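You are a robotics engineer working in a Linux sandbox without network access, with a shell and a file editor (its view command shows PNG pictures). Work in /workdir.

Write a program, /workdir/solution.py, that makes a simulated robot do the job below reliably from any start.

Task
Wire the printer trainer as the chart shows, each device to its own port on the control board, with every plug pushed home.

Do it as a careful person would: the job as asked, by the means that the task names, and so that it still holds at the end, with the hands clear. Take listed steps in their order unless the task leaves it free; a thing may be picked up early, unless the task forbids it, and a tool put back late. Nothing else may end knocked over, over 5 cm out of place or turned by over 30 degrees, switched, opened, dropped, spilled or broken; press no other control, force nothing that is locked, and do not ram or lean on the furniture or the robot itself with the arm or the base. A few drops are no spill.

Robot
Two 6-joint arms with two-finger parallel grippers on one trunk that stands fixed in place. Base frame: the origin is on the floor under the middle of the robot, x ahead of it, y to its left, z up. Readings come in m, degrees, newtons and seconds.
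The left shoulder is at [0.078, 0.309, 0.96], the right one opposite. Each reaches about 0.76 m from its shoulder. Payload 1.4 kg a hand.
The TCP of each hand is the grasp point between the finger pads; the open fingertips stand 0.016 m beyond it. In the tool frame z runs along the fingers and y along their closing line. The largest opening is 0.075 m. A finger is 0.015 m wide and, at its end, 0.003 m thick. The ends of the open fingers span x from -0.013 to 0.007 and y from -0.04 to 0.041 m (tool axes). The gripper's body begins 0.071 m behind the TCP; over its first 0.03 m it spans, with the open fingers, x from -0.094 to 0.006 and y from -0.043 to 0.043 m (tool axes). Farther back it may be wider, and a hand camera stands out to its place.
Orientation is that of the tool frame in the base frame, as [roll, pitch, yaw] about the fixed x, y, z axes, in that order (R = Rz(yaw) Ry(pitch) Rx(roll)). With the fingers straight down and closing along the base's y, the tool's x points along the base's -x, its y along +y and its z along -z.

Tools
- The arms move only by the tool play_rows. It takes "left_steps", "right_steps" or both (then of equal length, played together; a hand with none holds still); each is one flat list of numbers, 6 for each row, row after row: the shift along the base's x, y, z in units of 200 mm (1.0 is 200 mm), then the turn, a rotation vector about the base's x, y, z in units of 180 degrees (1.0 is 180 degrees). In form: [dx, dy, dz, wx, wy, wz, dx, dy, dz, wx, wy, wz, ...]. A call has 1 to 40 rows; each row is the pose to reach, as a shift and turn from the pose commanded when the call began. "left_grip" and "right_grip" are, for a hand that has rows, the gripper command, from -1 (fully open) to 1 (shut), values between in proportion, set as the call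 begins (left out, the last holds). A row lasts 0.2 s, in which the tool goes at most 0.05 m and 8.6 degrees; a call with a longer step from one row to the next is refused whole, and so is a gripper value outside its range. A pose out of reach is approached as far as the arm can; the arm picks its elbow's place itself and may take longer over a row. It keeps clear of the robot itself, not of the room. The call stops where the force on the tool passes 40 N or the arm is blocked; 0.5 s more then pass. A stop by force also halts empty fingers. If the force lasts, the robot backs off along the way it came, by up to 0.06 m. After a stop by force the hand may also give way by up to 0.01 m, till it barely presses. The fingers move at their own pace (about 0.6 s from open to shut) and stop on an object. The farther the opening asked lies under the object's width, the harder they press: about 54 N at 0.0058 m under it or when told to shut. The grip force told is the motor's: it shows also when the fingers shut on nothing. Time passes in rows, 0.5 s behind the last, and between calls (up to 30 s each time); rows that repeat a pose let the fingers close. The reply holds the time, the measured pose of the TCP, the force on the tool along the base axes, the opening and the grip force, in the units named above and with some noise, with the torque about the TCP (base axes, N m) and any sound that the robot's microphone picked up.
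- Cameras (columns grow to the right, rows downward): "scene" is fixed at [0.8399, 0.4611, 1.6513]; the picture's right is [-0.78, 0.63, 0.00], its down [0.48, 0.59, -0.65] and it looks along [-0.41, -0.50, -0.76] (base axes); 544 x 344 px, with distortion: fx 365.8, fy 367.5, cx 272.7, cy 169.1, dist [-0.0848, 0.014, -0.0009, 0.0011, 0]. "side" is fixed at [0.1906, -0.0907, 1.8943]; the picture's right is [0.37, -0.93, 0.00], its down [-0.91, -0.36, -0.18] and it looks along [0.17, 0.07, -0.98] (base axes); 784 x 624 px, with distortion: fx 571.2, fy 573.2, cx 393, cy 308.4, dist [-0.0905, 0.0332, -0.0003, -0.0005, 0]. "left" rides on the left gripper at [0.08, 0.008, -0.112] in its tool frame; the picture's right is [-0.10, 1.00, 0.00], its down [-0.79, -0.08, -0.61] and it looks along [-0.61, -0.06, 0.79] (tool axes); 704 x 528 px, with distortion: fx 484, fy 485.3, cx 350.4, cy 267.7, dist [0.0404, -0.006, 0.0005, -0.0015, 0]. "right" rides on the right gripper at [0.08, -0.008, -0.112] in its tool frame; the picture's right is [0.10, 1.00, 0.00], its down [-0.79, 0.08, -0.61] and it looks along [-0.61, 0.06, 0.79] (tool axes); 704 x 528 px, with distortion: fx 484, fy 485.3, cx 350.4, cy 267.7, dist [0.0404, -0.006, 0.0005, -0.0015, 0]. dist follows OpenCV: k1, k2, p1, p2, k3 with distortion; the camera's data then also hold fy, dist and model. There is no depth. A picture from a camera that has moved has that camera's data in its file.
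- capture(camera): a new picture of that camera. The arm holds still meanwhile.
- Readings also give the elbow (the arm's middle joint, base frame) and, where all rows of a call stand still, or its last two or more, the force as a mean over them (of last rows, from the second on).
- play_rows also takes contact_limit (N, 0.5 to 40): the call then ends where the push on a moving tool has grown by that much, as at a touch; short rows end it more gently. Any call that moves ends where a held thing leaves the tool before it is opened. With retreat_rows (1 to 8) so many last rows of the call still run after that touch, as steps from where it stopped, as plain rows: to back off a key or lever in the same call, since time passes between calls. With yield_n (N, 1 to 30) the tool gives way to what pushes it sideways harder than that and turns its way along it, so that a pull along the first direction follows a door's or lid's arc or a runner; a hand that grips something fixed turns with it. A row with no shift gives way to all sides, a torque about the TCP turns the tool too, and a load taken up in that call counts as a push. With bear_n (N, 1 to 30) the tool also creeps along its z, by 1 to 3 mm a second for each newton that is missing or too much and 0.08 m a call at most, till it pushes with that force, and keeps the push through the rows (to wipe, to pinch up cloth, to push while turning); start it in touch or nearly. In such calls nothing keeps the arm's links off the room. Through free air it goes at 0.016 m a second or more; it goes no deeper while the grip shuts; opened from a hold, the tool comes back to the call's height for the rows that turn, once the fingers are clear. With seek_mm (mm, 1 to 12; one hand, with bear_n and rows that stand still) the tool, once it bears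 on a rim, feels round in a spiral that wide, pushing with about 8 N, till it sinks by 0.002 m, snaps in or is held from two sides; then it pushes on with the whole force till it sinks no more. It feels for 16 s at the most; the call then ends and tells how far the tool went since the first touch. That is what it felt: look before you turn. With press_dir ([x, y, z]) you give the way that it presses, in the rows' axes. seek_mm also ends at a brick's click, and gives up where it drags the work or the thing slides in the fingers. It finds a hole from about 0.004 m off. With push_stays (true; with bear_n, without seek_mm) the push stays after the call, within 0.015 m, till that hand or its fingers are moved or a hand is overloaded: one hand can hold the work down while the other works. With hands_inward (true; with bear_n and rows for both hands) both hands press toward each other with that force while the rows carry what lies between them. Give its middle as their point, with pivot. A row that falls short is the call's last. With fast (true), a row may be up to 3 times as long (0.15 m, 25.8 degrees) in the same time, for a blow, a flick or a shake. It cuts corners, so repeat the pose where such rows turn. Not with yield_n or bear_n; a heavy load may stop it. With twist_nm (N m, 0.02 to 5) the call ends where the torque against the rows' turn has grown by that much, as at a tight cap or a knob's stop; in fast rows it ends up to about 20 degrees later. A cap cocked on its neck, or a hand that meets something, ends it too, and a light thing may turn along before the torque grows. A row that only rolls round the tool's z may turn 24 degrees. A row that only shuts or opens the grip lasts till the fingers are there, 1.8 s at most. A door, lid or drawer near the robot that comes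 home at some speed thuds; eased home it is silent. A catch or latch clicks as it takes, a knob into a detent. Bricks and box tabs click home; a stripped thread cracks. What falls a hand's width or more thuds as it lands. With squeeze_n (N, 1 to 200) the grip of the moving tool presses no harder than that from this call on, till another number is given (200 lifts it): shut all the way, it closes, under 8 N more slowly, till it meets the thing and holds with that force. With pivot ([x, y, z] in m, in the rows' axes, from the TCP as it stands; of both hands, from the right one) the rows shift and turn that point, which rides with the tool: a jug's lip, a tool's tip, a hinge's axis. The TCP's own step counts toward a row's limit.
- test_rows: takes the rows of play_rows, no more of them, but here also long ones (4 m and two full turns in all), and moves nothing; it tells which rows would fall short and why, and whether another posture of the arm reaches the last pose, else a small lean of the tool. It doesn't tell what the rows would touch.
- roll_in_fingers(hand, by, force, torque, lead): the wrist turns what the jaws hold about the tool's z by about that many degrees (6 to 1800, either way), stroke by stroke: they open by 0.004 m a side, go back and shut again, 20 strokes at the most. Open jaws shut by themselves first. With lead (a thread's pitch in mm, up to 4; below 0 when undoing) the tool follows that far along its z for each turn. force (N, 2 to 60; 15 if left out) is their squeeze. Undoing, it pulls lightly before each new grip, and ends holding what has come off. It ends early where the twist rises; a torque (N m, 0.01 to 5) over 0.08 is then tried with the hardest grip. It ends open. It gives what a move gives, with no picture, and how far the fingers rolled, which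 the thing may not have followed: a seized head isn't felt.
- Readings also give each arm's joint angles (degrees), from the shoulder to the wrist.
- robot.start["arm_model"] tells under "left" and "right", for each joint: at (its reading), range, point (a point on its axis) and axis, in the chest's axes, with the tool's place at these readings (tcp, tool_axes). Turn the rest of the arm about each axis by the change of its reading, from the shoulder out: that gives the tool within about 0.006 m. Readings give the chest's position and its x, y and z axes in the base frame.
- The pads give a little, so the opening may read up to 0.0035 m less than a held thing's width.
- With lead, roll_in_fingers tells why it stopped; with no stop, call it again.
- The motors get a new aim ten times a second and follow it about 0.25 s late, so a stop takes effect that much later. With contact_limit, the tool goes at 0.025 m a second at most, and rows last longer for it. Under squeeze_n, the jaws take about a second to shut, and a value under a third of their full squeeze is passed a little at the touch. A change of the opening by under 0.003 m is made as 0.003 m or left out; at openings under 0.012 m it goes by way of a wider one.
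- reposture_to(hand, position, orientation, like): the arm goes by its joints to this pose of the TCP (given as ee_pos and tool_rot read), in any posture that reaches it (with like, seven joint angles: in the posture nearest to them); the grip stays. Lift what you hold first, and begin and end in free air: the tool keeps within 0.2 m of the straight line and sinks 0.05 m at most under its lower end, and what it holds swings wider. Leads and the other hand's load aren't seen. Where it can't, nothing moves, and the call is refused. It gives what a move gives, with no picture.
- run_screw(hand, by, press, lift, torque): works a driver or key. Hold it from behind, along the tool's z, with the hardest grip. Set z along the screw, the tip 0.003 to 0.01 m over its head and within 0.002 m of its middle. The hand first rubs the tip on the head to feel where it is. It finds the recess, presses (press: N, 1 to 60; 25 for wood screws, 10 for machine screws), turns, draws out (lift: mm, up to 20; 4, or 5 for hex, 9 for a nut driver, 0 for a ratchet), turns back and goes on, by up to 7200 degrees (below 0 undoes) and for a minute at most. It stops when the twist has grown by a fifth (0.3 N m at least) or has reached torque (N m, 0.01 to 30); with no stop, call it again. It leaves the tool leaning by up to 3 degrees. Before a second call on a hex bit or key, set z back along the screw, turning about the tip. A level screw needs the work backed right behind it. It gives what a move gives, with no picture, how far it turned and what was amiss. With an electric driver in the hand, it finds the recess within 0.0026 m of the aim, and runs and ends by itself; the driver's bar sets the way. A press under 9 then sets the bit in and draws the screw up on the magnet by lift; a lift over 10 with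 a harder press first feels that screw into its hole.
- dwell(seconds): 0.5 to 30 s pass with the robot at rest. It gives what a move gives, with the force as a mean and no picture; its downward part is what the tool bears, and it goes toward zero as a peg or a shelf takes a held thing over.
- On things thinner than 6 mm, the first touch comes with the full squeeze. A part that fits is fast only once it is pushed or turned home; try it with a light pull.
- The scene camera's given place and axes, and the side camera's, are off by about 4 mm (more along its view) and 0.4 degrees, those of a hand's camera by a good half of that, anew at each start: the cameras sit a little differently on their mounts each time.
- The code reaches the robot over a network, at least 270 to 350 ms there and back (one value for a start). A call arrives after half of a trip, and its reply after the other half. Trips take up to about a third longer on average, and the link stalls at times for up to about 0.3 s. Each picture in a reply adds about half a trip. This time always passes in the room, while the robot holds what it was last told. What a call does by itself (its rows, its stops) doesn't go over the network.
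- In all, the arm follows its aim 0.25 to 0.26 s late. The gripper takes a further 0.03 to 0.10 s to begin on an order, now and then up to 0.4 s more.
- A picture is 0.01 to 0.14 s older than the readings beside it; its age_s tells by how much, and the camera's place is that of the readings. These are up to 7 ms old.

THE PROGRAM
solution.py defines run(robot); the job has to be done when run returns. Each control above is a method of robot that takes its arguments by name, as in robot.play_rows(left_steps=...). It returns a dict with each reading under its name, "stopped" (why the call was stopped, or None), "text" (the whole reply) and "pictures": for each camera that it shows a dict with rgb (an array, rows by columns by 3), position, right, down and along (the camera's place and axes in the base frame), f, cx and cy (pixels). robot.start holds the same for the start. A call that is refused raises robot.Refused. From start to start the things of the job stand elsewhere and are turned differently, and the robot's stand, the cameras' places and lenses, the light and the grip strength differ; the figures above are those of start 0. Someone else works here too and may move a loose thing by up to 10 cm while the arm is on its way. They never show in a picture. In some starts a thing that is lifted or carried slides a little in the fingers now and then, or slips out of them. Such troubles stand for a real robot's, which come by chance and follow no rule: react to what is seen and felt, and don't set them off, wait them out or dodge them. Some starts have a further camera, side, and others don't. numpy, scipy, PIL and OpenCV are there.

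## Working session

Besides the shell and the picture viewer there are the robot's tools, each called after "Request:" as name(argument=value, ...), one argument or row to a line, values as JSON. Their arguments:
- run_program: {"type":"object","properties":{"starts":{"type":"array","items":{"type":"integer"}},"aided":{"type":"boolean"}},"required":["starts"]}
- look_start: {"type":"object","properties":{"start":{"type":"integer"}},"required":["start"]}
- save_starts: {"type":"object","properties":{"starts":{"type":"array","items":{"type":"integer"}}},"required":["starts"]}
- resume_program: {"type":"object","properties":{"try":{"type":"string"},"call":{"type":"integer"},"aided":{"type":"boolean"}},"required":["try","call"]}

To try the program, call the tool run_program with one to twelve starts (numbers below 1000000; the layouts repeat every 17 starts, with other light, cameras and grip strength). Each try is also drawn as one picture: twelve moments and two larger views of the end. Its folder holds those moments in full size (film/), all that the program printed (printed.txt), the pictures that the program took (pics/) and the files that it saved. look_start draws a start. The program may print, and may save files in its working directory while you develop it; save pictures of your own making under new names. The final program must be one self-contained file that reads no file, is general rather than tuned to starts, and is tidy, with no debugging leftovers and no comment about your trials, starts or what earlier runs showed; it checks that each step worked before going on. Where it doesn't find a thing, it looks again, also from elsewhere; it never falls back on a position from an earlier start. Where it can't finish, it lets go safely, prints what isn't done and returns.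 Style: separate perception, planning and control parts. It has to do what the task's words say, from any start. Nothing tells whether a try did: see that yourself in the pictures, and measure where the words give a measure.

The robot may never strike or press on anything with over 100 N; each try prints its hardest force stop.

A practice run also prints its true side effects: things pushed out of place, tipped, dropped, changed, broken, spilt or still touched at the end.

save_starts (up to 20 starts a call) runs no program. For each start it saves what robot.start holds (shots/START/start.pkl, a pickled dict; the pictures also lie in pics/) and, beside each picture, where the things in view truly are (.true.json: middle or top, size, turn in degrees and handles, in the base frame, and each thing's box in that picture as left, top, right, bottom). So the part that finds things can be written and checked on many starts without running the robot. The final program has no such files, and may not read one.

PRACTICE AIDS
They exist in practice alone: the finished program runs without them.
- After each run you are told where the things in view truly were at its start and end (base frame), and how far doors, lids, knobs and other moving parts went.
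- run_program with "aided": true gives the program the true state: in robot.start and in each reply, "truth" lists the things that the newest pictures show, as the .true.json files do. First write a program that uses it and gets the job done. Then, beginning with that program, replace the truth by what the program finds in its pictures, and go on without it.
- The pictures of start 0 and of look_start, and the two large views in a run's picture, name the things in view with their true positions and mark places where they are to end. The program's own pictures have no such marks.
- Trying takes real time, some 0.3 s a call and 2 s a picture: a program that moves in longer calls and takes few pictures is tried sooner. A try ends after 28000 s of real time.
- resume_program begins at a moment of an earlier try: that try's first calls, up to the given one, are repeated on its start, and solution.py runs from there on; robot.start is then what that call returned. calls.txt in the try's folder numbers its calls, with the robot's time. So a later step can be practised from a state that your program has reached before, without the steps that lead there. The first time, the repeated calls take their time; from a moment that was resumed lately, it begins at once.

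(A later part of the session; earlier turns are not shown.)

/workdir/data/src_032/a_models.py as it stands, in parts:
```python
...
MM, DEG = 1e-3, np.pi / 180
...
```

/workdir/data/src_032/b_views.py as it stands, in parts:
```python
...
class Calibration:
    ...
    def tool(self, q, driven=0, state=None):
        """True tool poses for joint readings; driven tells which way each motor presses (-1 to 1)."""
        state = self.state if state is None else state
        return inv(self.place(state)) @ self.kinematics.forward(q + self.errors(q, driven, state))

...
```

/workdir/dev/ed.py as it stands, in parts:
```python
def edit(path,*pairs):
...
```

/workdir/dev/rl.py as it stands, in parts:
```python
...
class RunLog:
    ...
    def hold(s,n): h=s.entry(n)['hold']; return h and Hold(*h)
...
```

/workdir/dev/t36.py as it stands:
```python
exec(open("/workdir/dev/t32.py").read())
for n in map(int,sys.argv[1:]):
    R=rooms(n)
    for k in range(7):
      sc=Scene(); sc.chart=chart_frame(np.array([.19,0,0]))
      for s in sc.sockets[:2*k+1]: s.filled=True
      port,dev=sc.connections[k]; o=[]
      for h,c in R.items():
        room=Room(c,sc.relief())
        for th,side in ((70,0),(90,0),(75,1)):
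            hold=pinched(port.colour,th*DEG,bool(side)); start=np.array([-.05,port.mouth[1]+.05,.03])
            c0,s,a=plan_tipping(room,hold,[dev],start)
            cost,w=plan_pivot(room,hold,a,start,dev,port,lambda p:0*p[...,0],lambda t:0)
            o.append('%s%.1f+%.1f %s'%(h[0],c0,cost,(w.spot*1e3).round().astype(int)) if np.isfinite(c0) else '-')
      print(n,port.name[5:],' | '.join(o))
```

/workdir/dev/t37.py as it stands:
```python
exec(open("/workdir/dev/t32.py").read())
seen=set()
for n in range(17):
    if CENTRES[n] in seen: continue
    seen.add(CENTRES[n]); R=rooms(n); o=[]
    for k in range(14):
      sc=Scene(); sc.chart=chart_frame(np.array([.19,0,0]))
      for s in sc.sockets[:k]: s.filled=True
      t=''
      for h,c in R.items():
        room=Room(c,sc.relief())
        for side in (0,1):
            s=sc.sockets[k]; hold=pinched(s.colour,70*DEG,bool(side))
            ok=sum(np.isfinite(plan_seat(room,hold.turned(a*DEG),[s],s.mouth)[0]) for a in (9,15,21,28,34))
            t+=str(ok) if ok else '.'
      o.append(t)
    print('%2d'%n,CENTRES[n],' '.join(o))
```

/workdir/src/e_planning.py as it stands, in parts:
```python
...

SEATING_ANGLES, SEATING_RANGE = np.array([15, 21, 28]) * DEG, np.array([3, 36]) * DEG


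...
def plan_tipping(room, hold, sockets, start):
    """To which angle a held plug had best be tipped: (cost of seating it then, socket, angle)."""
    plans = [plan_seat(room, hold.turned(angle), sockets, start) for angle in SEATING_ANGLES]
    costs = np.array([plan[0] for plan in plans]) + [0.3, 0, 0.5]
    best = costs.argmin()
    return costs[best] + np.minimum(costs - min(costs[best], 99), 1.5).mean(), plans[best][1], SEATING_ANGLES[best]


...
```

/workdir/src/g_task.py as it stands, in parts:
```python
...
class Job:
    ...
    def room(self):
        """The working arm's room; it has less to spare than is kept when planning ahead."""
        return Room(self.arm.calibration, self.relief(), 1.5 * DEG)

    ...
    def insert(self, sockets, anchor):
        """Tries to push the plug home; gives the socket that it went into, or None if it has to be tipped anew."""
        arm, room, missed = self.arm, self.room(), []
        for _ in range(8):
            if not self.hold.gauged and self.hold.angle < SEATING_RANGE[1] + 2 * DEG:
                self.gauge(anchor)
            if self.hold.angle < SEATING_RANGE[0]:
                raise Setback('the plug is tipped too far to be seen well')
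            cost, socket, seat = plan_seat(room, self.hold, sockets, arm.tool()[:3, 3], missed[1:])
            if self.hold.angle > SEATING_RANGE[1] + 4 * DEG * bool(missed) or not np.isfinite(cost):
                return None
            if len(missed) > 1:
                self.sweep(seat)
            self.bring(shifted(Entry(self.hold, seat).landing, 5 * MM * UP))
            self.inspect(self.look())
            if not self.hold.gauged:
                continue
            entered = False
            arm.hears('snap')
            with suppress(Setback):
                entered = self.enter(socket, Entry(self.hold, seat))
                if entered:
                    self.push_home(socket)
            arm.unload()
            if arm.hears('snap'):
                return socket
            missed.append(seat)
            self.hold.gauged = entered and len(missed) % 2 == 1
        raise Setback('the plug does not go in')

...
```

```bash
cd /workdir && cat > /tmp/e.py <<'EOF'
import sys; sys.path.insert(0,'dev')
from ed import edit
edit('src/e_planning.py',
"SEATING_ANGLES, SEATING_RANGE = np.array([15, 21, 28]) * DEG, np.array([3, 36]) * DEG\n",
"SEATING_ANGLES, SEATING_RANGE = np.array([15, 21, 28, 37]) * DEG, np.array([3, 36]) * DEG\n",
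"+ [0.3, 0, 0.5]\n","+ [0.3, 0, 0.5, 1.5]\n",
"np.minimum(costs - min(costs[best], 99), 1.5).mean()","np.minimum(costs[:3] - min(costs[best], 99), 1.5).mean()",
)
edit('src/g_task.py',
"        arm, room, missed = self.arm, self.room(), []\n",
"        arm, room, missed = self.arm, self.room(), []\n        most = max(SEATING_RANGE[1], plan_tipping(room, self.hold, sockets, arm.tool()[:3, 3])[2] + 8 * DEG)\n",
"self.hold.angle < SEATING_RANGE[1] + 2 * DEG:","self.hold.angle < most + 2 * DEG:",
"if self.hold.angle > SEATING_RANGE[1] + 4 * DEG * bool(missed)","if self.hold.angle > most + 4 * DEG * bool(missed)",
)
EOF
python3 /tmp/e.py && sh dev/mk3.sh LIMIT=5000 ORDER=True && python3 dev/t36.py 1 7 | cut -c1-220; sed -i 's/(9,15,21,28,34)/(15,21,28,34,40,45)/' dev/t37.py; python3 dev/t37.py
```

```text
1 X - | - | r4.6+5.2 [-35 -19  17] | l2.4+0.8 [ -9 200   6] | l2.4+1.3 [ -9 200   6] | l4.6+2.7 [ -9 200   6]
1 Y r3.3+5.6 [-35 -97  17] | r3.3+5.5 [ -35 -117   17] | r3.3+7.4 [-35 -97  17] | - | - | -
1 Z - | - | - | l1.5+2.4 [ -9 200   6] | l1.5+3.0 [-84 200   6] | l1.9+4.0 [-35 136  17]
1 E r4.4+2.6 [-35 -19  17] | r4.3+3.1 [-35 -78  17] | r2.1+4.8 [-35 -97  17] | l4.1+2.2 [-35  39  17] | - | -
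1 STOP r2.5+3.2 [ -28 -200    6] | r2.5+3.8 [ -84 -200    6] | r2.6+3.6 [ -65 -200    6] | - | - | -
1 FAN - | - | - | l2.2+3.8 [-35  97  17] | l2.2+5.7 [-35  97  17] | l3.8+3.5 [-35  78  17]
1 HEAT r1.7+1.6 [  -9 -200    6] | r1.6+2.1 [ -84 -200    6] | r1.6+2.2 [  -9 -200    6] | l4.6+2.6 [-35   0  17] | l4.5+3.5 [-35  19  17] | -
7 X r3.3+3.3 [-35  19  17] | r3.3+3.3 [-35  19  17] | r2.1+5.6 [-35 -58  17] | - | - | -
7 Y r3.3+3.6 [-35 -58  17] | r3.3+3.6 [-35 -58  17] | r3.3+5.2 [-35 -58  17] | - | - | -
7 Z - | - | r4.3+3.8 [-35  78  17] | l1.8+2.9 [-84 200   6] | l1.7+3.8 [-84 200   6] | l3.6+4.9 [-84 200   6]
7 E r1.4+3.0 [-35 -58  17] | r1.4+3.1 [-35 -78  17] | r1.3+4.6 [-35 -58  17] | - | - | -
7 STOP r2.5+2.7 [-35 -58  17] | r2.5+3.4 [-35 -58  17] | r2.5+2.9 [-35 -58  17] | - | - | -
7 FAN r4.9+2.0 [  -9 -200    6] | r4.9+2.1 [-102 -200    6] | r3.5+2.3 [-102 -200    6] | l3.2+5.8 [-35 136  17] | l3.1+6.3 [-35 136  17] | -
7 HEAT r1.2+1.4 [  -9 -200    6] | r1.2+1.5 [-102 -200    6] | r1.2+1.7 [-102 -200    6] | - | - | -
 0 (0.51, -0.19) 6641 66.. 662. 66.. 661. 362. 66.. 56.. 66.. 56.. 66.. 551. 66.. 56..
 1 (0.51, 0.01) 1366 .353 3566 66.. 4665 ..65 6654 1522 6632 66.. 661. .164 66.. 551.
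 2 (0.41, -0.24) 6551 66.. 653. 56.. 662. 5641 66.. 56.. 66.. 56.. 46.. 563. 36.. 56..
 3 (0.41, -0.23) 6552 66.. 654. 56.. 662. 5652 66.. 56.. 66.. 56.. 56.. 563. 36.. 56..
 4 (0.46, -0.24) 663. 66.. 662. 56.. 66.. 563. 66.. 56.. 66.. 56.. 56.. 561. 46.. 56..
 5 (0.51, -0.14) 6663 66.. 6642 66.. 663. 1442 66.. 56.. 66.. 66.. 66.. 453. 66.. 56..
 6 (0.41, -0.09) 6665 6663 6566 66.. 6565 3666 6553 5631 652. 66.. 65.. 5664 66.. 561.
 7 (0.51, -0.09) 5665 462. 6664 66.. 6642 .364 662. 56.. 66.. 66.. 66.. 2451 66.. 56..
 8 (0.41, -0.19) 6564 662. 6552 66.. 654. 5664 661. 56.. 66.. 56.. 66.. 565. 56.. 56..
10 (0.51, -0.24) 662. 66.. 66.. 66.. 66.. 56.. 66.. 56.. 66.. 55.. 66.. 56.. 46.. 56..
11 (0.46, -0.14) 6665 662. 6663 66.. 6641 3664 662. 56.. 66.. 66.. 66.. 5651 66.. 56..
```

Request:
run_program(
  starts=[17,18,19,21,22,23,24,25,27,28,30,33],
  aided=true,
)

```text
start 17: the program ran to its end; ended at 3825 s after 1507 calls; force stops 1, the hardest at 40 N; side effects: none; picture: runs/033_start17/film.png
truly, at the start (base frame, m): black lead middle [0.337, 0.077, 0.743]; black plug middle [0.322, -0.02, 0.746], turned -177.0 degrees; black plug middle [0.362, -0.018, 0.746], turned -177.0 degrees; black lead middle [0.347, -0.504, 0.743]; black plug middle [0.368, -0.407, 0.746], turned -23.0 degrees; black plug middle [0.405, -0.423, 0.746], turned -23.0 degrees; black lead middle [0.469, 0.168, 0.743]; black plug middle [0.435, 0.076, 0.746], turned 171.0 degrees; black plug middle [0.474, 0.069, 0.746], turned 171.0 degrees; black lead middle [0.491, -0.567, 0.744]; black plug middle [0.472, -0.47, 0.746], turned 0.0 degrees; black plug middle [0.512, -0.47, 0.746], turned 0.0 degrees; yellow lead middle [0.568, 0.162, 0.743]; yellow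 plug middle [0.515, 0.079, 0.746], turned 159.0 degrees; yellow plug middle [0.552, 0.065, 0.746], turned 159.0 degrees; blue lead middle [0.535, -0.504, 0.743]
truly, at the end (base frame, m): black lead middle [0.53, -0.082, 0.794]; black plug middle [0.454, -0.07, 0.784], turned -180.0 degrees; black plug middle [0.533, -0.134, 0.778], turned -180.0 degrees; black lead middle [0.525, -0.153, 0.827]; black plug middle [0.563, -0.247, 0.765], turned -175.0 degrees; black plug middle [0.454, -0.19, 0.784], turned 180.0 degrees; black lead middle [0.424, 0.177, 0.743]; black plug middle [0.407, 0.08, 0.746], turned -180.0 degrees; black plug middle [0.429, 0.083, 0.746], turned 170.0 degrees; black lead middle [0.487, -0.567, 0.743]; black plug middle [0.472, -0.47, 0.746], turned 0.0 degrees; black plug middle [0.497, -0.47, 0.746], turned 3.0 degrees; yellow lead middle [0.494, -0.317, 0.804]; yellow plug middle [0.454, -0.23, 0.784], turned 180.0 degrees; yellow plug middle [0.534, -0.354, 0.779], turned -180.0 degrees; blue lead middle [0.484, -0.142, 0.801]

start 18: the program ran to its end; ended at 3614 s after 1530 calls; force stops 2, the hardest at 40 N; side effects: none; picture: runs/033_start18/film.png
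truly, at the start (base frame, m): black lead middle [0.338, 0.299, 0.743]; black plug middle [0.32, 0.202, 0.746], turned -179.0 degrees; black plug middle [0.36, 0.203, 0.746], turned -179.0 degrees; black lead middle [0.392, -0.315, 0.744]; black plug middle [0.334, -0.232, 0.746], turned 25.0 degrees; black plug middle [0.371, -0.22, 0.746], turned 25.0 degrees; black lead middle [0.475, 0.341, 0.743]; black plug middle [0.439, 0.249, 0.746], turned 171.0 degrees; black plug middle [0.479, 0.243, 0.746], turned 171.0 degrees; black lead middle [0.461, -0.313, 0.744]; black plug middle [0.465, -0.214, 0.746], turned -13.0 degrees; black plug middle [0.504, -0.223, 0.746], turned -14.0 degrees; yellow lead middle [0.545, 0.346, 0.743]; yellow plug middle [0.518, 0.251, 0.746], turned 176.0 degrees; yellow plug middle [0.558, 0.248, 0.746], turned 176.0 degrees; blue lead middle [0.543, -0.365, 0.743]
truly, at the end (base frame, m): black lead middle [0.497, 0.004, 0.792]; black plug middle [0.454, 0.09, 0.784], turned 2.0 degrees; black plug middle [0.533, -0.1, 0.778], turned 1.0 degrees; black lead middle [0.489, 0.092, 0.802]; black plug middle [0.533, 0.175, 0.778], turned -178.0 degrees; black plug middle [0.533, 0.01, 0.778], turned -178.0 degrees; black lead middle [0.468, 0.183, 0.793]; black plug middle [0.454, 0.13, 0.784], turned 2.0 degrees; black plug middle [0.469, 0.222, 0.752], turned -141.0 degrees; black lead middle [0.482, 0.02, 0.803]; black plug middle [0.454, 0.011, 0.784], turned 180.0 degrees; black plug middle [0.453, 0.05, 0.784], turned 180.0 degrees; yellow lead middle [0.479, 0.093, 0.804]; yellow plug middle [0.454, -0.029, 0.784], turned 2.0 degrees; yellow plug middle [0.493, 0.214, 0.765], turned 10.0 degrees; blue lead middle [0.543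, -0.365, 0.743]

start 19: the program ran to its end; ended at 3004 s after 936 calls; force stops 0; side effects: none; picture: runs/033_start19/film.png
truly, at the start (base frame, m): black lead middle [0.285, 0.134, 0.743]; black plug middle [0.261, 0.038, 0.746], turned 178.0 degrees; black plug middle [0.301, 0.036, 0.746], turned 178.0 degrees; black lead middle [0.303, -0.628, 0.744]; black plug middle [0.293, -0.53, 0.746], turned -7.0 degrees; black plug middle [0.333, -0.532, 0.746], turned -7.0 degrees; black lead middle [0.387, 0.15, 0.744]; black plug middle [0.346, 0.06, 0.746], turned 166.0 degrees; black plug middle [0.382, 0.051, 0.746], turned 168.0 degrees; black lead middle [0.292, -0.573, 0.743]; black plug middle [0.274, -0.476, 0.746], turned -1.0 degrees; black plug middle [0.314, -0.476, 0.746], turned -1.0 degrees; yellow lead middle [0.433, 0.14, 0.744]; yellow plug middle [0.43, 0.04, 0.746], turned -172.0 degrees; yellow plug middle [0.469, 0.05, 0.746], turned -171.0 degrees; blue lead middle [0.463, -0.626, 0.743]
truly, at the end (base frame, m): black lead middle [0.537, -0.254, 0.763]; black plug middle [0.433, -0.314, 0.763], turned 76.0 degrees; black plug middle [0.512, -0.27, 0.762], turned 29.0 degrees; black lead middle [0.439, -0.203, 0.778]; black plug middle [0.387, -0.069, 0.761], turned 85.0 degrees; black plug middle [0.458, -0.359, 0.758], turned 6.0 degrees; black lead middle [0.438, -0.275, 0.785]; black plug middle [0.554, -0.197, 0.756], turned 135.0 degrees; black plug middle [0.328, -0.382, 0.775], turned -51.0 degrees; black lead middle [0.392, -0.248, 0.783]; black plug middle [0.453, -0.191, 0.767], turned 9.0 degrees; black plug middle [0.354, -0.24, 0.784], turned -180.0 degrees; yellow lead middle [0.436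, -0.11, 0.754]; yellow plug middle [0.464, -0.253, 0.758], turned -175.0 degrees; yellow plug middle [0.52, 0.003, 0.747], turned -49.0 degrees; blue lead middle [0.463, -0.626, 0.743]

start 21: the program ran to its end; ended at 3451 s after 1423 calls; force stops 0; side effects: none; picture: runs/033_start21/film.png
truly, at the start (base frame, m): black lead middle [0.287, 0.069, 0.743]; black plug middle [0.297, -0.029, 0.746], turned -162.0 degrees; black plug middle [0.336, -0.016, 0.746], turned -162.0 degrees; black lead middle [0.404, -0.57, 0.743]; black plug middle [0.345, -0.491, 0.746], turned 25.0 degrees; black plug middle [0.381, -0.474, 0.746], turned 25.0 degrees; black lead middle [0.36, 0.148, 0.743]; black plug middle [0.367, 0.05, 0.746], turned -164.0 degrees; black plug middle [0.406, 0.06, 0.746], turned -164.0 degrees; black lead middle [0.472, -0.567, 0.743]; black plug middle [0.435, -0.475, 0.746], turned 10.0 degrees; black plug middle [0.474, -0.468, 0.746], turned 10.0 degrees; yellow lead middle [0.454, 0.145, 0.743]; yellow plug middle [0.471, 0.048, 0.746], turned -158.0 degrees; yellow plug middle [0.508, 0.063, 0.746], turned -158.0 degrees; blue lead middle [0.557, -0.557, 0.743]
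truly, at the end (base frame, m): black lead middle [0.479, -0.158, 0.793]; black plug middle [0.404, -0.12, 0.784], turned 179.0 degrees; black plug middle [0.481, -0.187, 0.779], turned 179.0 degrees; black lead middle [0.448, -0.246, 0.813]; black plug middle [0.437, -0.276, 0.762], turned -162.0 degrees; black plug middle [0.404, -0.24, 0.784], turned 180.0 degrees; black lead middle [0.484, -0.253, 0.816]; black plug middle [0.404, -0.16, 0.784], turned 179.0 degrees; black plug middle [0.483, -0.35, 0.778], turned 1.0 degrees; black lead middle [0.472, -0.567, 0.743]; black plug middle [0.436, -0.475, 0.746], turned 9.0 degrees; black plug middle [0.474, -0.468, 0.746], turned 10.0 degrees; yellow lead middle [0.471, -0.355, 0.795]; yellow plug middle [0.404, -0.28, 0.784], turned 180.0 degrees; yellow plug middle [0.483, -0.405, 0.778], turned 179.0 degrees; blue lead middle [0.434, -0.189, 0.802]

start 22: the program ran to its end; ended at 3721 s after 1405 calls; force stops 1, the hardest at 40 N; side effects: none; picture: runs/033_start22/film.png
truly, at the start (base frame, m): black lead middle [0.362, 0.26, 0.743]; black plug middle [0.347, 0.162, 0.746], turned -176.0 degrees; black plug middle [0.387, 0.165, 0.746], turned -176.0 degrees; black lead middle [0.418, -0.485, 0.744]; black plug middle [0.371, -0.398, 0.746], turned 19.0 degrees; black plug middle [0.404, -0.386, 0.746], turned 15.0 degrees; black lead middle [0.393, 0.183, 0.744]; black plug middle [0.394, 0.085, 0.746], turned -167.0 degrees; black plug middle [0.433, 0.092, 0.746], turned -167.0 degrees; black lead middle [0.467, -0.477, 0.744]; black plug middle [0.472, -0.375, 0.746], turned -10.0 degrees; black plug middle [0.509, -0.391, 0.746], turned -10.0 degrees; yellow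 lead middle [0.488, 0.172, 0.743]; yellow plug middle [0.516, 0.078, 0.746], turned -152.0 degrees; yellow plug middle [0.552, 0.097, 0.746], turned -152.0 degrees; blue lead middle [0.573, -0.483, 0.743]
truly, at the end (base frame, m): black lead middle [0.46, 0.031, 0.769]; black plug middle [0.454, -0.02, 0.784], turned 2.0 degrees; black plug middle [0.346, 0.092, 0.757], turned -102.0 degrees; black lead middle [0.417, -0.485, 0.744]; black plug middle [0.371, -0.398, 0.746], turned 19.0 degrees; black plug middle [0.404, -0.386, 0.746], turned 15.0 degrees; black lead middle [0.432, -0.004, 0.774]; black plug middle [0.361, -0.084, 0.752], turned -121.0 degrees; black plug middle [0.355, 0.076, 0.75], turned -67.0 degrees; black lead middle [0.463, -0.481, 0.744]; black plug middle [0.464, -0.382, 0.746], turned -13.0 degrees; black plug middle [0.512, -0.392, 0.746], turned -17.0 degrees; yellow lead middle [0.499, -0.249, 0.787]; yellow plug middle [0.533, -0.303, 0.78], turned 0.0 degrees; yellow plug middle [0.454, -0.181, 0.784], turned 178.0 degrees; blue lead middle [0.484, -0.119, 0.786]

start 23: the program ran to its end; ended at 3548 s after 1472 calls; force stops 1, the hardest at 40 N; side effects: none; picture: runs/033_start23/film.png
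truly, at the start (base frame, m): black lead middle [0.24, 0.237, 0.743]; black plug middle [0.251, 0.139, 0.746], turned -162.0 degrees; black plug middle [0.289, 0.152, 0.746], turned -162.0 degrees; black lead middle [0.272, -0.455, 0.743]; black plug middle [0.28, -0.356, 0.746], turned -16.0 degrees; black plug middle [0.318, -0.367, 0.746], turned -16.0 degrees; black lead middle [0.401, 0.3, 0.743]; black plug middle [0.343, 0.224, 0.746], turned 156.0 degrees; black plug middle [0.375, 0.203, 0.746], turned 156.0 degrees; black lead middle [0.403, -0.466, 0.743]; black plug middle [0.363, -0.375, 0.746], turned 13.0 degrees; black plug middle [0.402, -0.367, 0.746], turned 13.0 degrees; yellow lead middle [0.441, 0.315, 0.745]; yellow plug middle [0.455, 0.217, 0.746], turned -164.0 degrees; yellow plug middle [0.471, 0.226, 0.746], turned -173.0 degrees; blue lead middle [0.558, -0.472, 0.743]
truly, at the end (base frame, m): black lead middle [0.43, 0.013, 0.797]; black plug middle [0.437, -0.036, 0.78], turned -179.0 degrees; black plug middle [0.354, 0.03, 0.784], turned 2.0 degrees; black lead middle [0.397, -0.034, 0.804]; black plug middle [0.392, -0.125, 0.761], turned 162.0 degrees; black plug middle [0.353, -0.09, 0.784], turned 180.0 degrees; black lead middle [0.398, 0.019, 0.79]; black plug middle [0.433, 0.075, 0.778], turned 0.0 degrees; black plug middle [0.354, -0.05, 0.784], turned 1.0 degrees; black lead middle [0.403, -0.467, 0.743]; black plug middle [0.363, -0.375, 0.746], turned 13.0 degrees; black plug middle [0.403, -0.368, 0.746], turned 11.0 degrees; yellow lead middle [0.357, -0.216, 0.803]; yellow plug middle [0.432, -0.255, 0.778], turned 178.0 degrees; yellow plug middle [0.354, -0.13, 0.784], turned -1.0 degrees; blue lead middle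 [0.374, -0.057, 0.793]

start 24: the program ran to its end; ended at 3796 s after 1527 calls; force stops 2, the hardest at 40 N; side effects: lead y b is still touched; picture: runs/033_start24/film.png
truly, at the start (base frame, m): black lead middle [0.345, 0.255, 0.743]; black plug middle [0.34, 0.156, 0.746], turned -171.0 degrees; black plug middle [0.38, 0.162, 0.746], turned -171.0 degrees; black lead middle [0.415, -0.404, 0.743]; black plug middle [0.35, -0.329, 0.746], turned 29.0 degrees; black plug middle [0.385, -0.31, 0.746], turned 29.0 degrees; black lead middle [0.423, 0.307, 0.743]; black plug middle [0.424, 0.205, 0.746], turned -173.0 degrees; black plug middle [0.456, 0.219, 0.746], turned -172.0 degrees; black lead middle [0.501, -0.438, 0.744]; black plug middle [0.481, -0.336, 0.746], turned 2.0 degrees; black plug middle [0.523, -0.346, 0.746], turned 5.0 degrees; yellow lead middle [0.501, 0.29, 0.743]; yellow plug middle [0.509, 0.193, 0.746], turned -163.0 degrees; yellow plug middle [0.548, 0.201, 0.746], turned -163.0 degrees; blue lead middle [0.554, -0.464, 0.744]
truly, at the end (base frame, m): black lead middle [0.519, -0.011, 0.803]; black plug middle [0.535, -0.037, 0.779], turned -179.0 degrees; black plug middle [0.454, 0.03, 0.784], turned 2.0 degrees; black lead middle [0.532, -0.073, 0.809]; black plug middle [0.454, -0.09, 0.784], turned 179.0 degrees; black plug middle [0.503, -0.111, 0.786], turned -94.0 degrees; black lead middle [0.495, -0.103, 0.79]; black plug middle [0.454, -0.01, 0.784], turned 0.0 degrees; black plug middle [0.533, -0.199, 0.778], turned 0.0 degrees; black lead middle [0.588, -0.315, 0.743]; black plug middle [0.492, -0.323, 0.746], turned 85.0 degrees; black plug middle [0.492, -0.303, 0.746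], turned 95.0 degrees; yellow lead middle [0.461, -0.215, 0.786]; yellow plug middle [0.453, -0.13, 0.784], turned 179.0 degrees; yellow plug middle [0.533, -0.255, 0.778], turned -2.0 degrees; blue lead middle [0.529, -0.068, 0.793]

start 25: the program ran to its end; ended at 3673 s after 1604 calls; force stops 0; side effects: lead z a is still touched; lead z is still touched; picture: runs/033_start25/film.png
truly, at the start (base frame, m): black lead middle [0.287, 0.216, 0.743]; black plug middle [0.267, 0.119, 0.746], turned -180.0 degrees; black plug middle [0.307, 0.119, 0.746], turned -180.0 degrees; black lead middle [0.229, -0.546, 0.743]; black plug middle [0.228, -0.447, 0.746], turned -11.0 degrees; black plug middle [0.267, -0.455, 0.746], turned -11.0 degrees; black lead middle [0.342, 0.125, 0.743]; black plug middle [0.316, 0.03, 0.746], turned 178.0 degrees; black plug middle [0.356, 0.029, 0.746], turned 178.0 degrees; black lead middle [0.428, -0.526, 0.743]; black plug middle [0.385, -0.437, 0.746], turned 14.0 degrees; black plug middle [0.424, -0.427, 0.746], turned 14.0 degrees; yellow lead middle [0.449, 0.139, 0.743]; yellow plug middle [0.398, 0.055, 0.746], turned 160.0 degrees; yellow plug middle [0.435, 0.041, 0.746], turned 160.0 degrees; blue lead middle [0.531, -0.566, 0.743]
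truly, at the end (base frame, m): black lead middle [0.287, 0.216, 0.743]; black plug middle [0.267, 0.119, 0.746], turned -180.0 degrees; black plug middle [0.307, 0.119, 0.746], turned -180.0 degrees; black lead middle [0.229, -0.546, 0.743]; black plug middle [0.233, -0.449, 0.746], turned -16.0 degrees; black plug middle [0.267, -0.455, 0.746], turned -11.0 degrees; black lead middle [0.417, -0.214, 0.843]; black plug middle [0.427, -0.301, 0.807], turned 2.0 degrees; black plug middle [0.354, -0.11, 0.784], turned 179.0 degrees; black lead middle [0.431, -0.558, 0.743]; black plug middle [0.394, -0.463, 0.746], turned 13.0 degrees; black plug middle [0.426, -0.465, 0.746], turned 20.0 degrees; yellow lead middle [0.424, -0.277, 0.791]; yellow plug middle [0.354, -0.229, 0.785], turned 1.0 degrees; yellow plug middle [0.432, -0.355, 0.778], turned -180.0 degrees; blue lead middle [0.406, -0.161, 0.792]

start 27: the program ran to its end; ended at 3166 s after 980 calls; force stops 0; side effects: none; picture: runs/033_start27/film.png
truly, at the start (base frame, m): black lead middle [0.381, 0.106, 0.743]; black plug middle [0.347, 0.013, 0.746], turned 169.0 degrees; black plug middle [0.379, 0.009, 0.746], turned 169.0 degrees; black lead middle [0.318, -0.542, 0.743]; black plug middle [0.33, -0.444, 0.746], turned -18.0 degrees; black plug middle [0.368, -0.456, 0.746], turned -18.0 degrees; black lead middle [0.442, 0.086, 0.744]; black plug middle [0.438, -0.013, 0.746], turned -171.0 degrees; black plug middle [0.476, -0.006, 0.746], turned -170.0 degrees; black lead middle [0.449, -0.582, 0.743]; black plug middle [0.441, -0.484, 0.746], turned -7.0 degrees; black plug middle [0.481, -0.488, 0.746], turned -7.0 degrees; yellow lead middle [0.55,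 0.106, 0.743]; yellow plug middle [0.517, 0.013, 0.746], turned 172.0 degrees; yellow plug middle [0.557, 0.007, 0.746], turned 172.0 degrees; blue lead middle [0.551, -0.568, 0.743]
truly, at the end (base frame, m): black lead middle [0.528, -0.241, 0.805]; black plug middle [0.533, -0.35, 0.778], turned 180.0 degrees; black plug middle [0.454, -0.16, 0.784], turned 180.0 degrees; black lead middle [0.535, -0.203, 0.833]; black plug middle [0.562, -0.308, 0.764], turned 177.0 degrees; black plug middle [0.454, -0.2, 0.784], turned 179.0 degrees; black lead middle [0.492, -0.164, 0.784]; black plug middle [0.455, -0.12, 0.784], turned -180.0 degrees; black plug middle [0.533, -0.185, 0.778], turned 179.0 degrees; black lead middle [0.449, -0.582, 0.743]; black plug middle [0.441, -0.484, 0.746], turned -7.0 degrees; black plug middle [0.481, -0.488, 0.746], turned -7.0 degrees; yellow lead middle [0.55, 0.106, 0.743]; yellow plug middle [0.517, 0.013, 0.746], turned 172.0 degrees; yellow plug middle [0.557, 0.007, 0.746], turned 172.0 degrees; blue lead middle [0.551, -0.568, 0.743]

start 28: the program ran to its end; ended at 3533 s after 1591 calls; force stops 0; side effects: lead x b is still touched; lead x is still touched; picture: runs/033_start28/film.png
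truly, at the start (base frame, m): black lead middle [0.354, 0.249, 0.743]; black plug middle [0.3, 0.167, 0.746], turned 159.0 degrees; black plug middle [0.337, 0.152, 0.746], turned 159.0 degrees; black lead middle [0.297, -0.516, 0.743]; black plug middle [0.329, -0.422, 0.746], turned -30.0 degrees; black plug middle [0.363, -0.442, 0.746], turned -30.0 degrees; black lead middle [0.316, 0.173, 0.747]; black plug middle [0.325, 0.078, 0.746], turned -165.0 degrees; black plug middle [0.364, 0.088, 0.746], turned -165.0 degrees; black lead middle [0.392, -0.46, 0.743]; black plug middle [0.396, -0.36, 0.746], turned -17.0 degrees; black plug middle [0.434, -0.371, 0.746], turned -17.0 degrees; yellow lead middle [0.442, 0.202, 0.743]; yellow plug middle [0.461, 0.106, 0.746], turned -157.0 degrees; yellow plug middle [0.498, 0.121, 0.746], turned -157.0 degrees; blue lead middle [0.594, -0.443, 0.743]
truly, at the end (base frame, m): black lead middle [0.459, -0.086, 0.823]; black plug middle [0.461, 0.019, 0.765], turned 18.0 degrees; black plug middle [0.405, -0.055, 0.798], turned -2.0 degrees; black lead middle [0.465, -0.04, 0.784]; black plug middle [0.483, 0.025, 0.778], turned -180.0 degrees; black plug middle [0.404, -0.1, 0.784], turned 180.0 degrees; black lead middle [0.453, -0.018, 0.784]; black plug middle [0.483, -0.085, 0.778], turned 0.0 degrees; black plug middle [0.404, -0.02, 0.784], turned 179.0 degrees; black lead middle [0.464, -0.111, 0.805]; black plug middle [0.404, -0.14, 0.784], turned 180.0 degrees; black plug middle [0.483, -0.14, 0.778], turned 0.0 degrees; yellow lead middle [0.442, -0.273, 0.792]; yellow plug middle [0.404, -0.18, 0.784], turned 180.0 degrees; yellow plug middle [0.483, -0.305, 0.778], turned 180.0 degrees; blue lead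 middle [0.422, -0.099, 0.795]

start 30: the program ran to its end; ended at 3370 s after 1331 calls; force stops 2, the hardest at 40 N; side effects: none; picture: runs/033_start30/film.png
truly, at the start (base frame, m): black lead middle [0.233, 0.129, 0.743]; black plug middle [0.229, 0.03, 0.746], turned -171.0 degrees; black plug middle [0.268, 0.037, 0.746], turned -171.0 degrees; black lead middle [0.223, -0.573, 0.743]; black plug middle [0.252, -0.478, 0.746], turned -29.0 degrees; black plug middle [0.287, -0.498, 0.746], turned -29.0 degrees; black lead middle [0.395, 0.127, 0.743]; black plug middle [0.344, 0.042, 0.746], turned 161.0 degrees; black plug middle [0.381, 0.029, 0.746], turned 161.0 degrees; black lead middle [0.407, -0.584, 0.743]; black plug middle [0.388, -0.487, 0.746], turned -1.0 degrees; black plug middle [0.428, -0.487, 0.746], turned -1.0 degrees; yellow lead middle [0.459, 0.153, 0.743]; yellow plug middle [0.431, 0.058, 0.746], turned 175.0 degrees; yellow plug middle [0.471, 0.055, 0.746], turned 175.0 degrees; blue lead middle [0.526, -0.612, 0.743]
truly, at the end (base frame, m): black lead middle [0.382, -0.276, 0.797]; black plug middle [0.433, -0.35, 0.778], turned 1.0 degrees; black plug middle [0.354, -0.16, 0.784], turned 180.0 degrees; black lead middle [0.223, -0.573, 0.743]; black plug middle [0.252, -0.478, 0.746], turned -29.0 degrees; black plug middle [0.287, -0.498, 0.746], turned -29.0 degrees; black lead middle [0.386, -0.177, 0.794]; black plug middle [0.354, -0.12, 0.784], turned -180.0 degrees; black plug middle [0.433, -0.185, 0.778], turned -179.0 degrees; black lead middle [0.429, -0.16, 0.784]; black plug middle [0.354, -0.24, 0.784], turned -180.0 degrees; black plug middle [0.472, -0.041, 0.761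], turned -11.0 degrees; yellow lead middle [0.386, -0.355, 0.842]; yellow plug middle [0.354, -0.28, 0.784], turned -180.0 degrees; yellow plug middle [0.433, -0.405, 0.778], turned -2.0 degrees; blue lead middle [0.383, -0.192, 0.791]

start 33: the program ran to its end; ended at 3591 s after 1390 calls; force stops 0; side effects: none; picture: runs/033_start33/film.png
truly, at the start (base frame, m): black lead middle [0.419, 0.299, 0.743]; black plug middle [0.35, 0.231, 0.746], turned 148.0 degrees; black plug middle [0.385, 0.205, 0.746], turned 151.0 degrees; black lead middle [0.374, -0.419, 0.743]; black plug middle [0.388, -0.321, 0.746], turned -20.0 degrees; black plug middle [0.426, -0.334, 0.746], turned -20.0 degrees; black lead middle [0.342, 0.244, 0.743]; black plug middle [0.32, 0.148, 0.746], turned 179.0 degrees; black plug middle [0.36, 0.147, 0.746], turned 178.0 degrees; black lead middle [0.499, -0.451, 0.743]; black plug middle [0.485, -0.353, 0.746], turned -3.0 degrees; black plug middle [0.525, -0.355, 0.746], turned -3.0 degrees; yellow lead middle [0.48, 0.298, 0.744]; yellow plug middle [0.467, 0.201, 0.746], turned -176.0 degrees; yellow plug middle [0.496, 0.201, 0.746], turned -180.0 degrees; blue lead middle [0.619, -0.462, 0.743]
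truly, at the end (base frame, m): black lead middle [0.497, -0.098, 0.785]; black plug middle [0.533, -0.2, 0.778], turned 179.0 degrees; black plug middle [0.454, -0.01, 0.784], turned 1.0 degrees; black lead middle [0.509, -0.039, 0.807]; black plug middle [0.533, -0.09, 0.778], turned 179.0 degrees; black plug middle [0.454, -0.09, 0.784], turned 179.0 degrees; black lead middle [0.521, 0.015, 0.786]; black plug middle [0.533, -0.036, 0.778], turned 179.0 degrees; black plug middle [0.454, 0.03, 0.784], turned 0.0 degrees; black lead middle [0.481, -0.005, 0.807]; black plug middle [0.454, -0.05, 0.784], turned 179.0 degrees; black plug middle [0.533, 0.074, 0.778], turned -1.0 degrees; yellow lead middle [0.494, -0.176, 0.783]; yellow plug middle [0.533, -0.254, 0.778], turned -1.0 degrees; yellow plug middle [0.454, -0.13, 0.784], turned 179.0 degrees; blue lead middle [0.418, -0.365, 0.744]
```

```bash
cd /workdir && cp -r src data/src_033 && cat dev/sum.py && for s in 17 18 19 21 22 23 24 25 27 28 30 33; do echo "$s seated $(grep -c SEATED runs/033_start$s/out.txt) pops $(grep -c 'HEARD.*pop' runs/033_start$s/out.txt) rounds $(grep -c '=======' runs/033_start$s/out.txt) $(tail -1 runs/033_start$s/out.txt) $(grep Error runs/033_start$s/out.txt | sort | uniq | tail -1)"; done; cat runs/033_*/out.txt | grep '!!' | sed 's/.*!! //' | sort | uniq -c | sort -rn
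```

```text
import sys,re,glob
# one line a round
for name in sys.argv[1:]:
  for f in sorted(glob.glob('/workdir/runs/'+(name.replace('_','_start') if '_' in name else name+'_start*')+'/out.txt'),key=lambda f:int(re.search(r'start(\d+)',f)[1])):
    print('##',f.split('/')[-2]); cur=''; n=0; t=0; looks=0
    for l in open(f):
        m=re.match(r' *(\d+) +([\d.]+) +(.*)',l)
        if not m:
            if '>>' in l: cur+=' STOP'
            elif l.startswith(('Not done','All plugs','Stopped','Traceback')) or 'Error' in l: cur+='\n'+l.strip()[:100]
            continue
        n,t,s=int(m[1]),float(m[2]),m[3]
        if s.startswith('round ='):
            if cur: print(cur)
            k=re.findall(r"'([^']+)'",s); cur='%d %s'%(n,k[0].replace('port ','p').replace(' MOTOR','M')+'+'*(len(k)>1)); looks=0
        elif s.startswith('look'): looks+=1
        elif s.startswith('choose_grasp'):
            g=re.search(r'-> (\w)\w+ \[(.*?)\] cost ([\d.]+).*\] (-?\d+)\.\d( side)?',s); cur+=' v%d %s[%s] c%.0f t%s%s%s'%(looks,g[1].upper(),' '.join(g[2].replace('.','').split()),float(g[3]),g[4],'s'*bool(g[5]),' CABLE'*('CABLE' in s)+' RAKE'*('RAKE' in s))
        elif s.startswith('inspect'):
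            a=re.search(r'\] (-?\d+)\.\d( side)?',s); last=a[1]+'s'*bool(a[2])
            if cur.endswith('>'): cur+=last
        elif s.startswith('pivot'): cur+=' P'
        elif s.startswith('feel'): cur+=('t' if float(s.split('[')[1].split(']')[0].split()[2])>25 else 'l')+last+('?' if 'missed' in s else '')+'>'
        elif s.startswith('gauge'): cur+=' g%s'%re.search(r'\] (-?\d+)\.\d',s)[1]
        elif s.startswith('sweep'): cur+=' sw'
        elif s.startswith('enter'): cur+=' e' if 'True' in s else ' E!'
        elif s.startswith('insert ->'): cur+=' =%s'%s.split('SEATED ')[1].replace('port ','p').replace(' MOTOR','M')
        elif s.startswith('lay_down ->'): cur+=' lay'
        elif s.startswith('HEARD') and ('pop' in s or 'thud' in s or 'crack' in s): cur+=' %s@%d'%(s[6:].upper(),n)
        elif s.startswith('!!') and 'was stopped' not in s: cur+=' !'+s[3:].replace('the plug ','').replace('the ','')[:38]
        elif s.startswith('check_sockets ->'): cur+=' chk%d'%s.count('*')
        elif s.startswith('end'): cur+='\n%d %.0f %s'%(n,t,s)
    print(cur)
17 seated 9 pops 0 rounds 48 1507 3824.8      end, cpu 587 real 5015 mem 347 RuntimeError: time limit
18 seated 10 pops 2 rounds 28 1530 3613.5      end, cpu 458 real 5004 mem 341 RuntimeError: time limit
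19 seated 5 pops 4 rounds 23  936 3003.8      end, cpu 1014 real 5002 mem 353 RuntimeError: time limit
21 seated 11 pops 0 rounds 35 1423 3450.0      end, cpu 451 real 5007 mem 345 RuntimeError: time limit
22 seated 8 pops 1 rounds 46 1405 3720.4      end, cpu 629 real 5005 mem 363 RuntimeError: time limit
23 seated 12 pops 1 rounds 36 1472 3548.2      end, cpu 417 real 5006 mem 333 RuntimeError: time limit
24 seated 11 pops 0 rounds 40 1527 3796.1          end, cpu 448 real 5003 mem 342 RuntimeError: time limit
25 seated 9 pops 2 rounds 38 1604 3672.8          end, cpu 368 real 5001 mem 373 RuntimeError: time limit
27 seated 5 pops 0 rounds 21  980 3165.9      end, cpu 985 real 5002 mem 345 RuntimeError: time limit
28 seated 12 pops 0 rounds 24 1591 3533.0          end, cpu 329 real 5005 mem 327 RuntimeError: time limit
30 seated 11 pops 0 rounds 28 1331 3369.8      end, cpu 528 real 5021 mem 345 RuntimeError: time limit
33 seated 10 pops 0 rounds 25 1390 3591.1      end, cpu 565 real 5007 mem 343 RuntimeError: time limit
     35 pivot this hand cannot get the plug to its socket
     27 press the right arm was stopped
     22 round no loose black plug was found
     14 take the fingers did not close on the plug
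     10 refind the plug is not where it was seen
     10 approach the plug has turned away
      5 shove the right arm was stopped
      5 inspect the plug does not sit well in the fingers
      4 press the left arm was stopped
      4 insert the plug is tipped too far to be seen well
      3 shove a pose is out of reach
      3 gauge the plug met no ground
      2 shove the left arm was stopped
      2 round no loose blue plug was found
      1 travel there is no clear way for the hand
      1 travel a pose is out of reach
      1 round the right arm was stopped
      1 round the left arm was stopped
      1 pivot a pose is out of reach
      1 lower the right arm was stopped
      1 jaws the right arm was stopped
      1 jaws the left arm was stopped
      1 inspect the plug has slipped out
      1 insert the plug does not go in
      1 gauge the plug is too deep in the fingers
```

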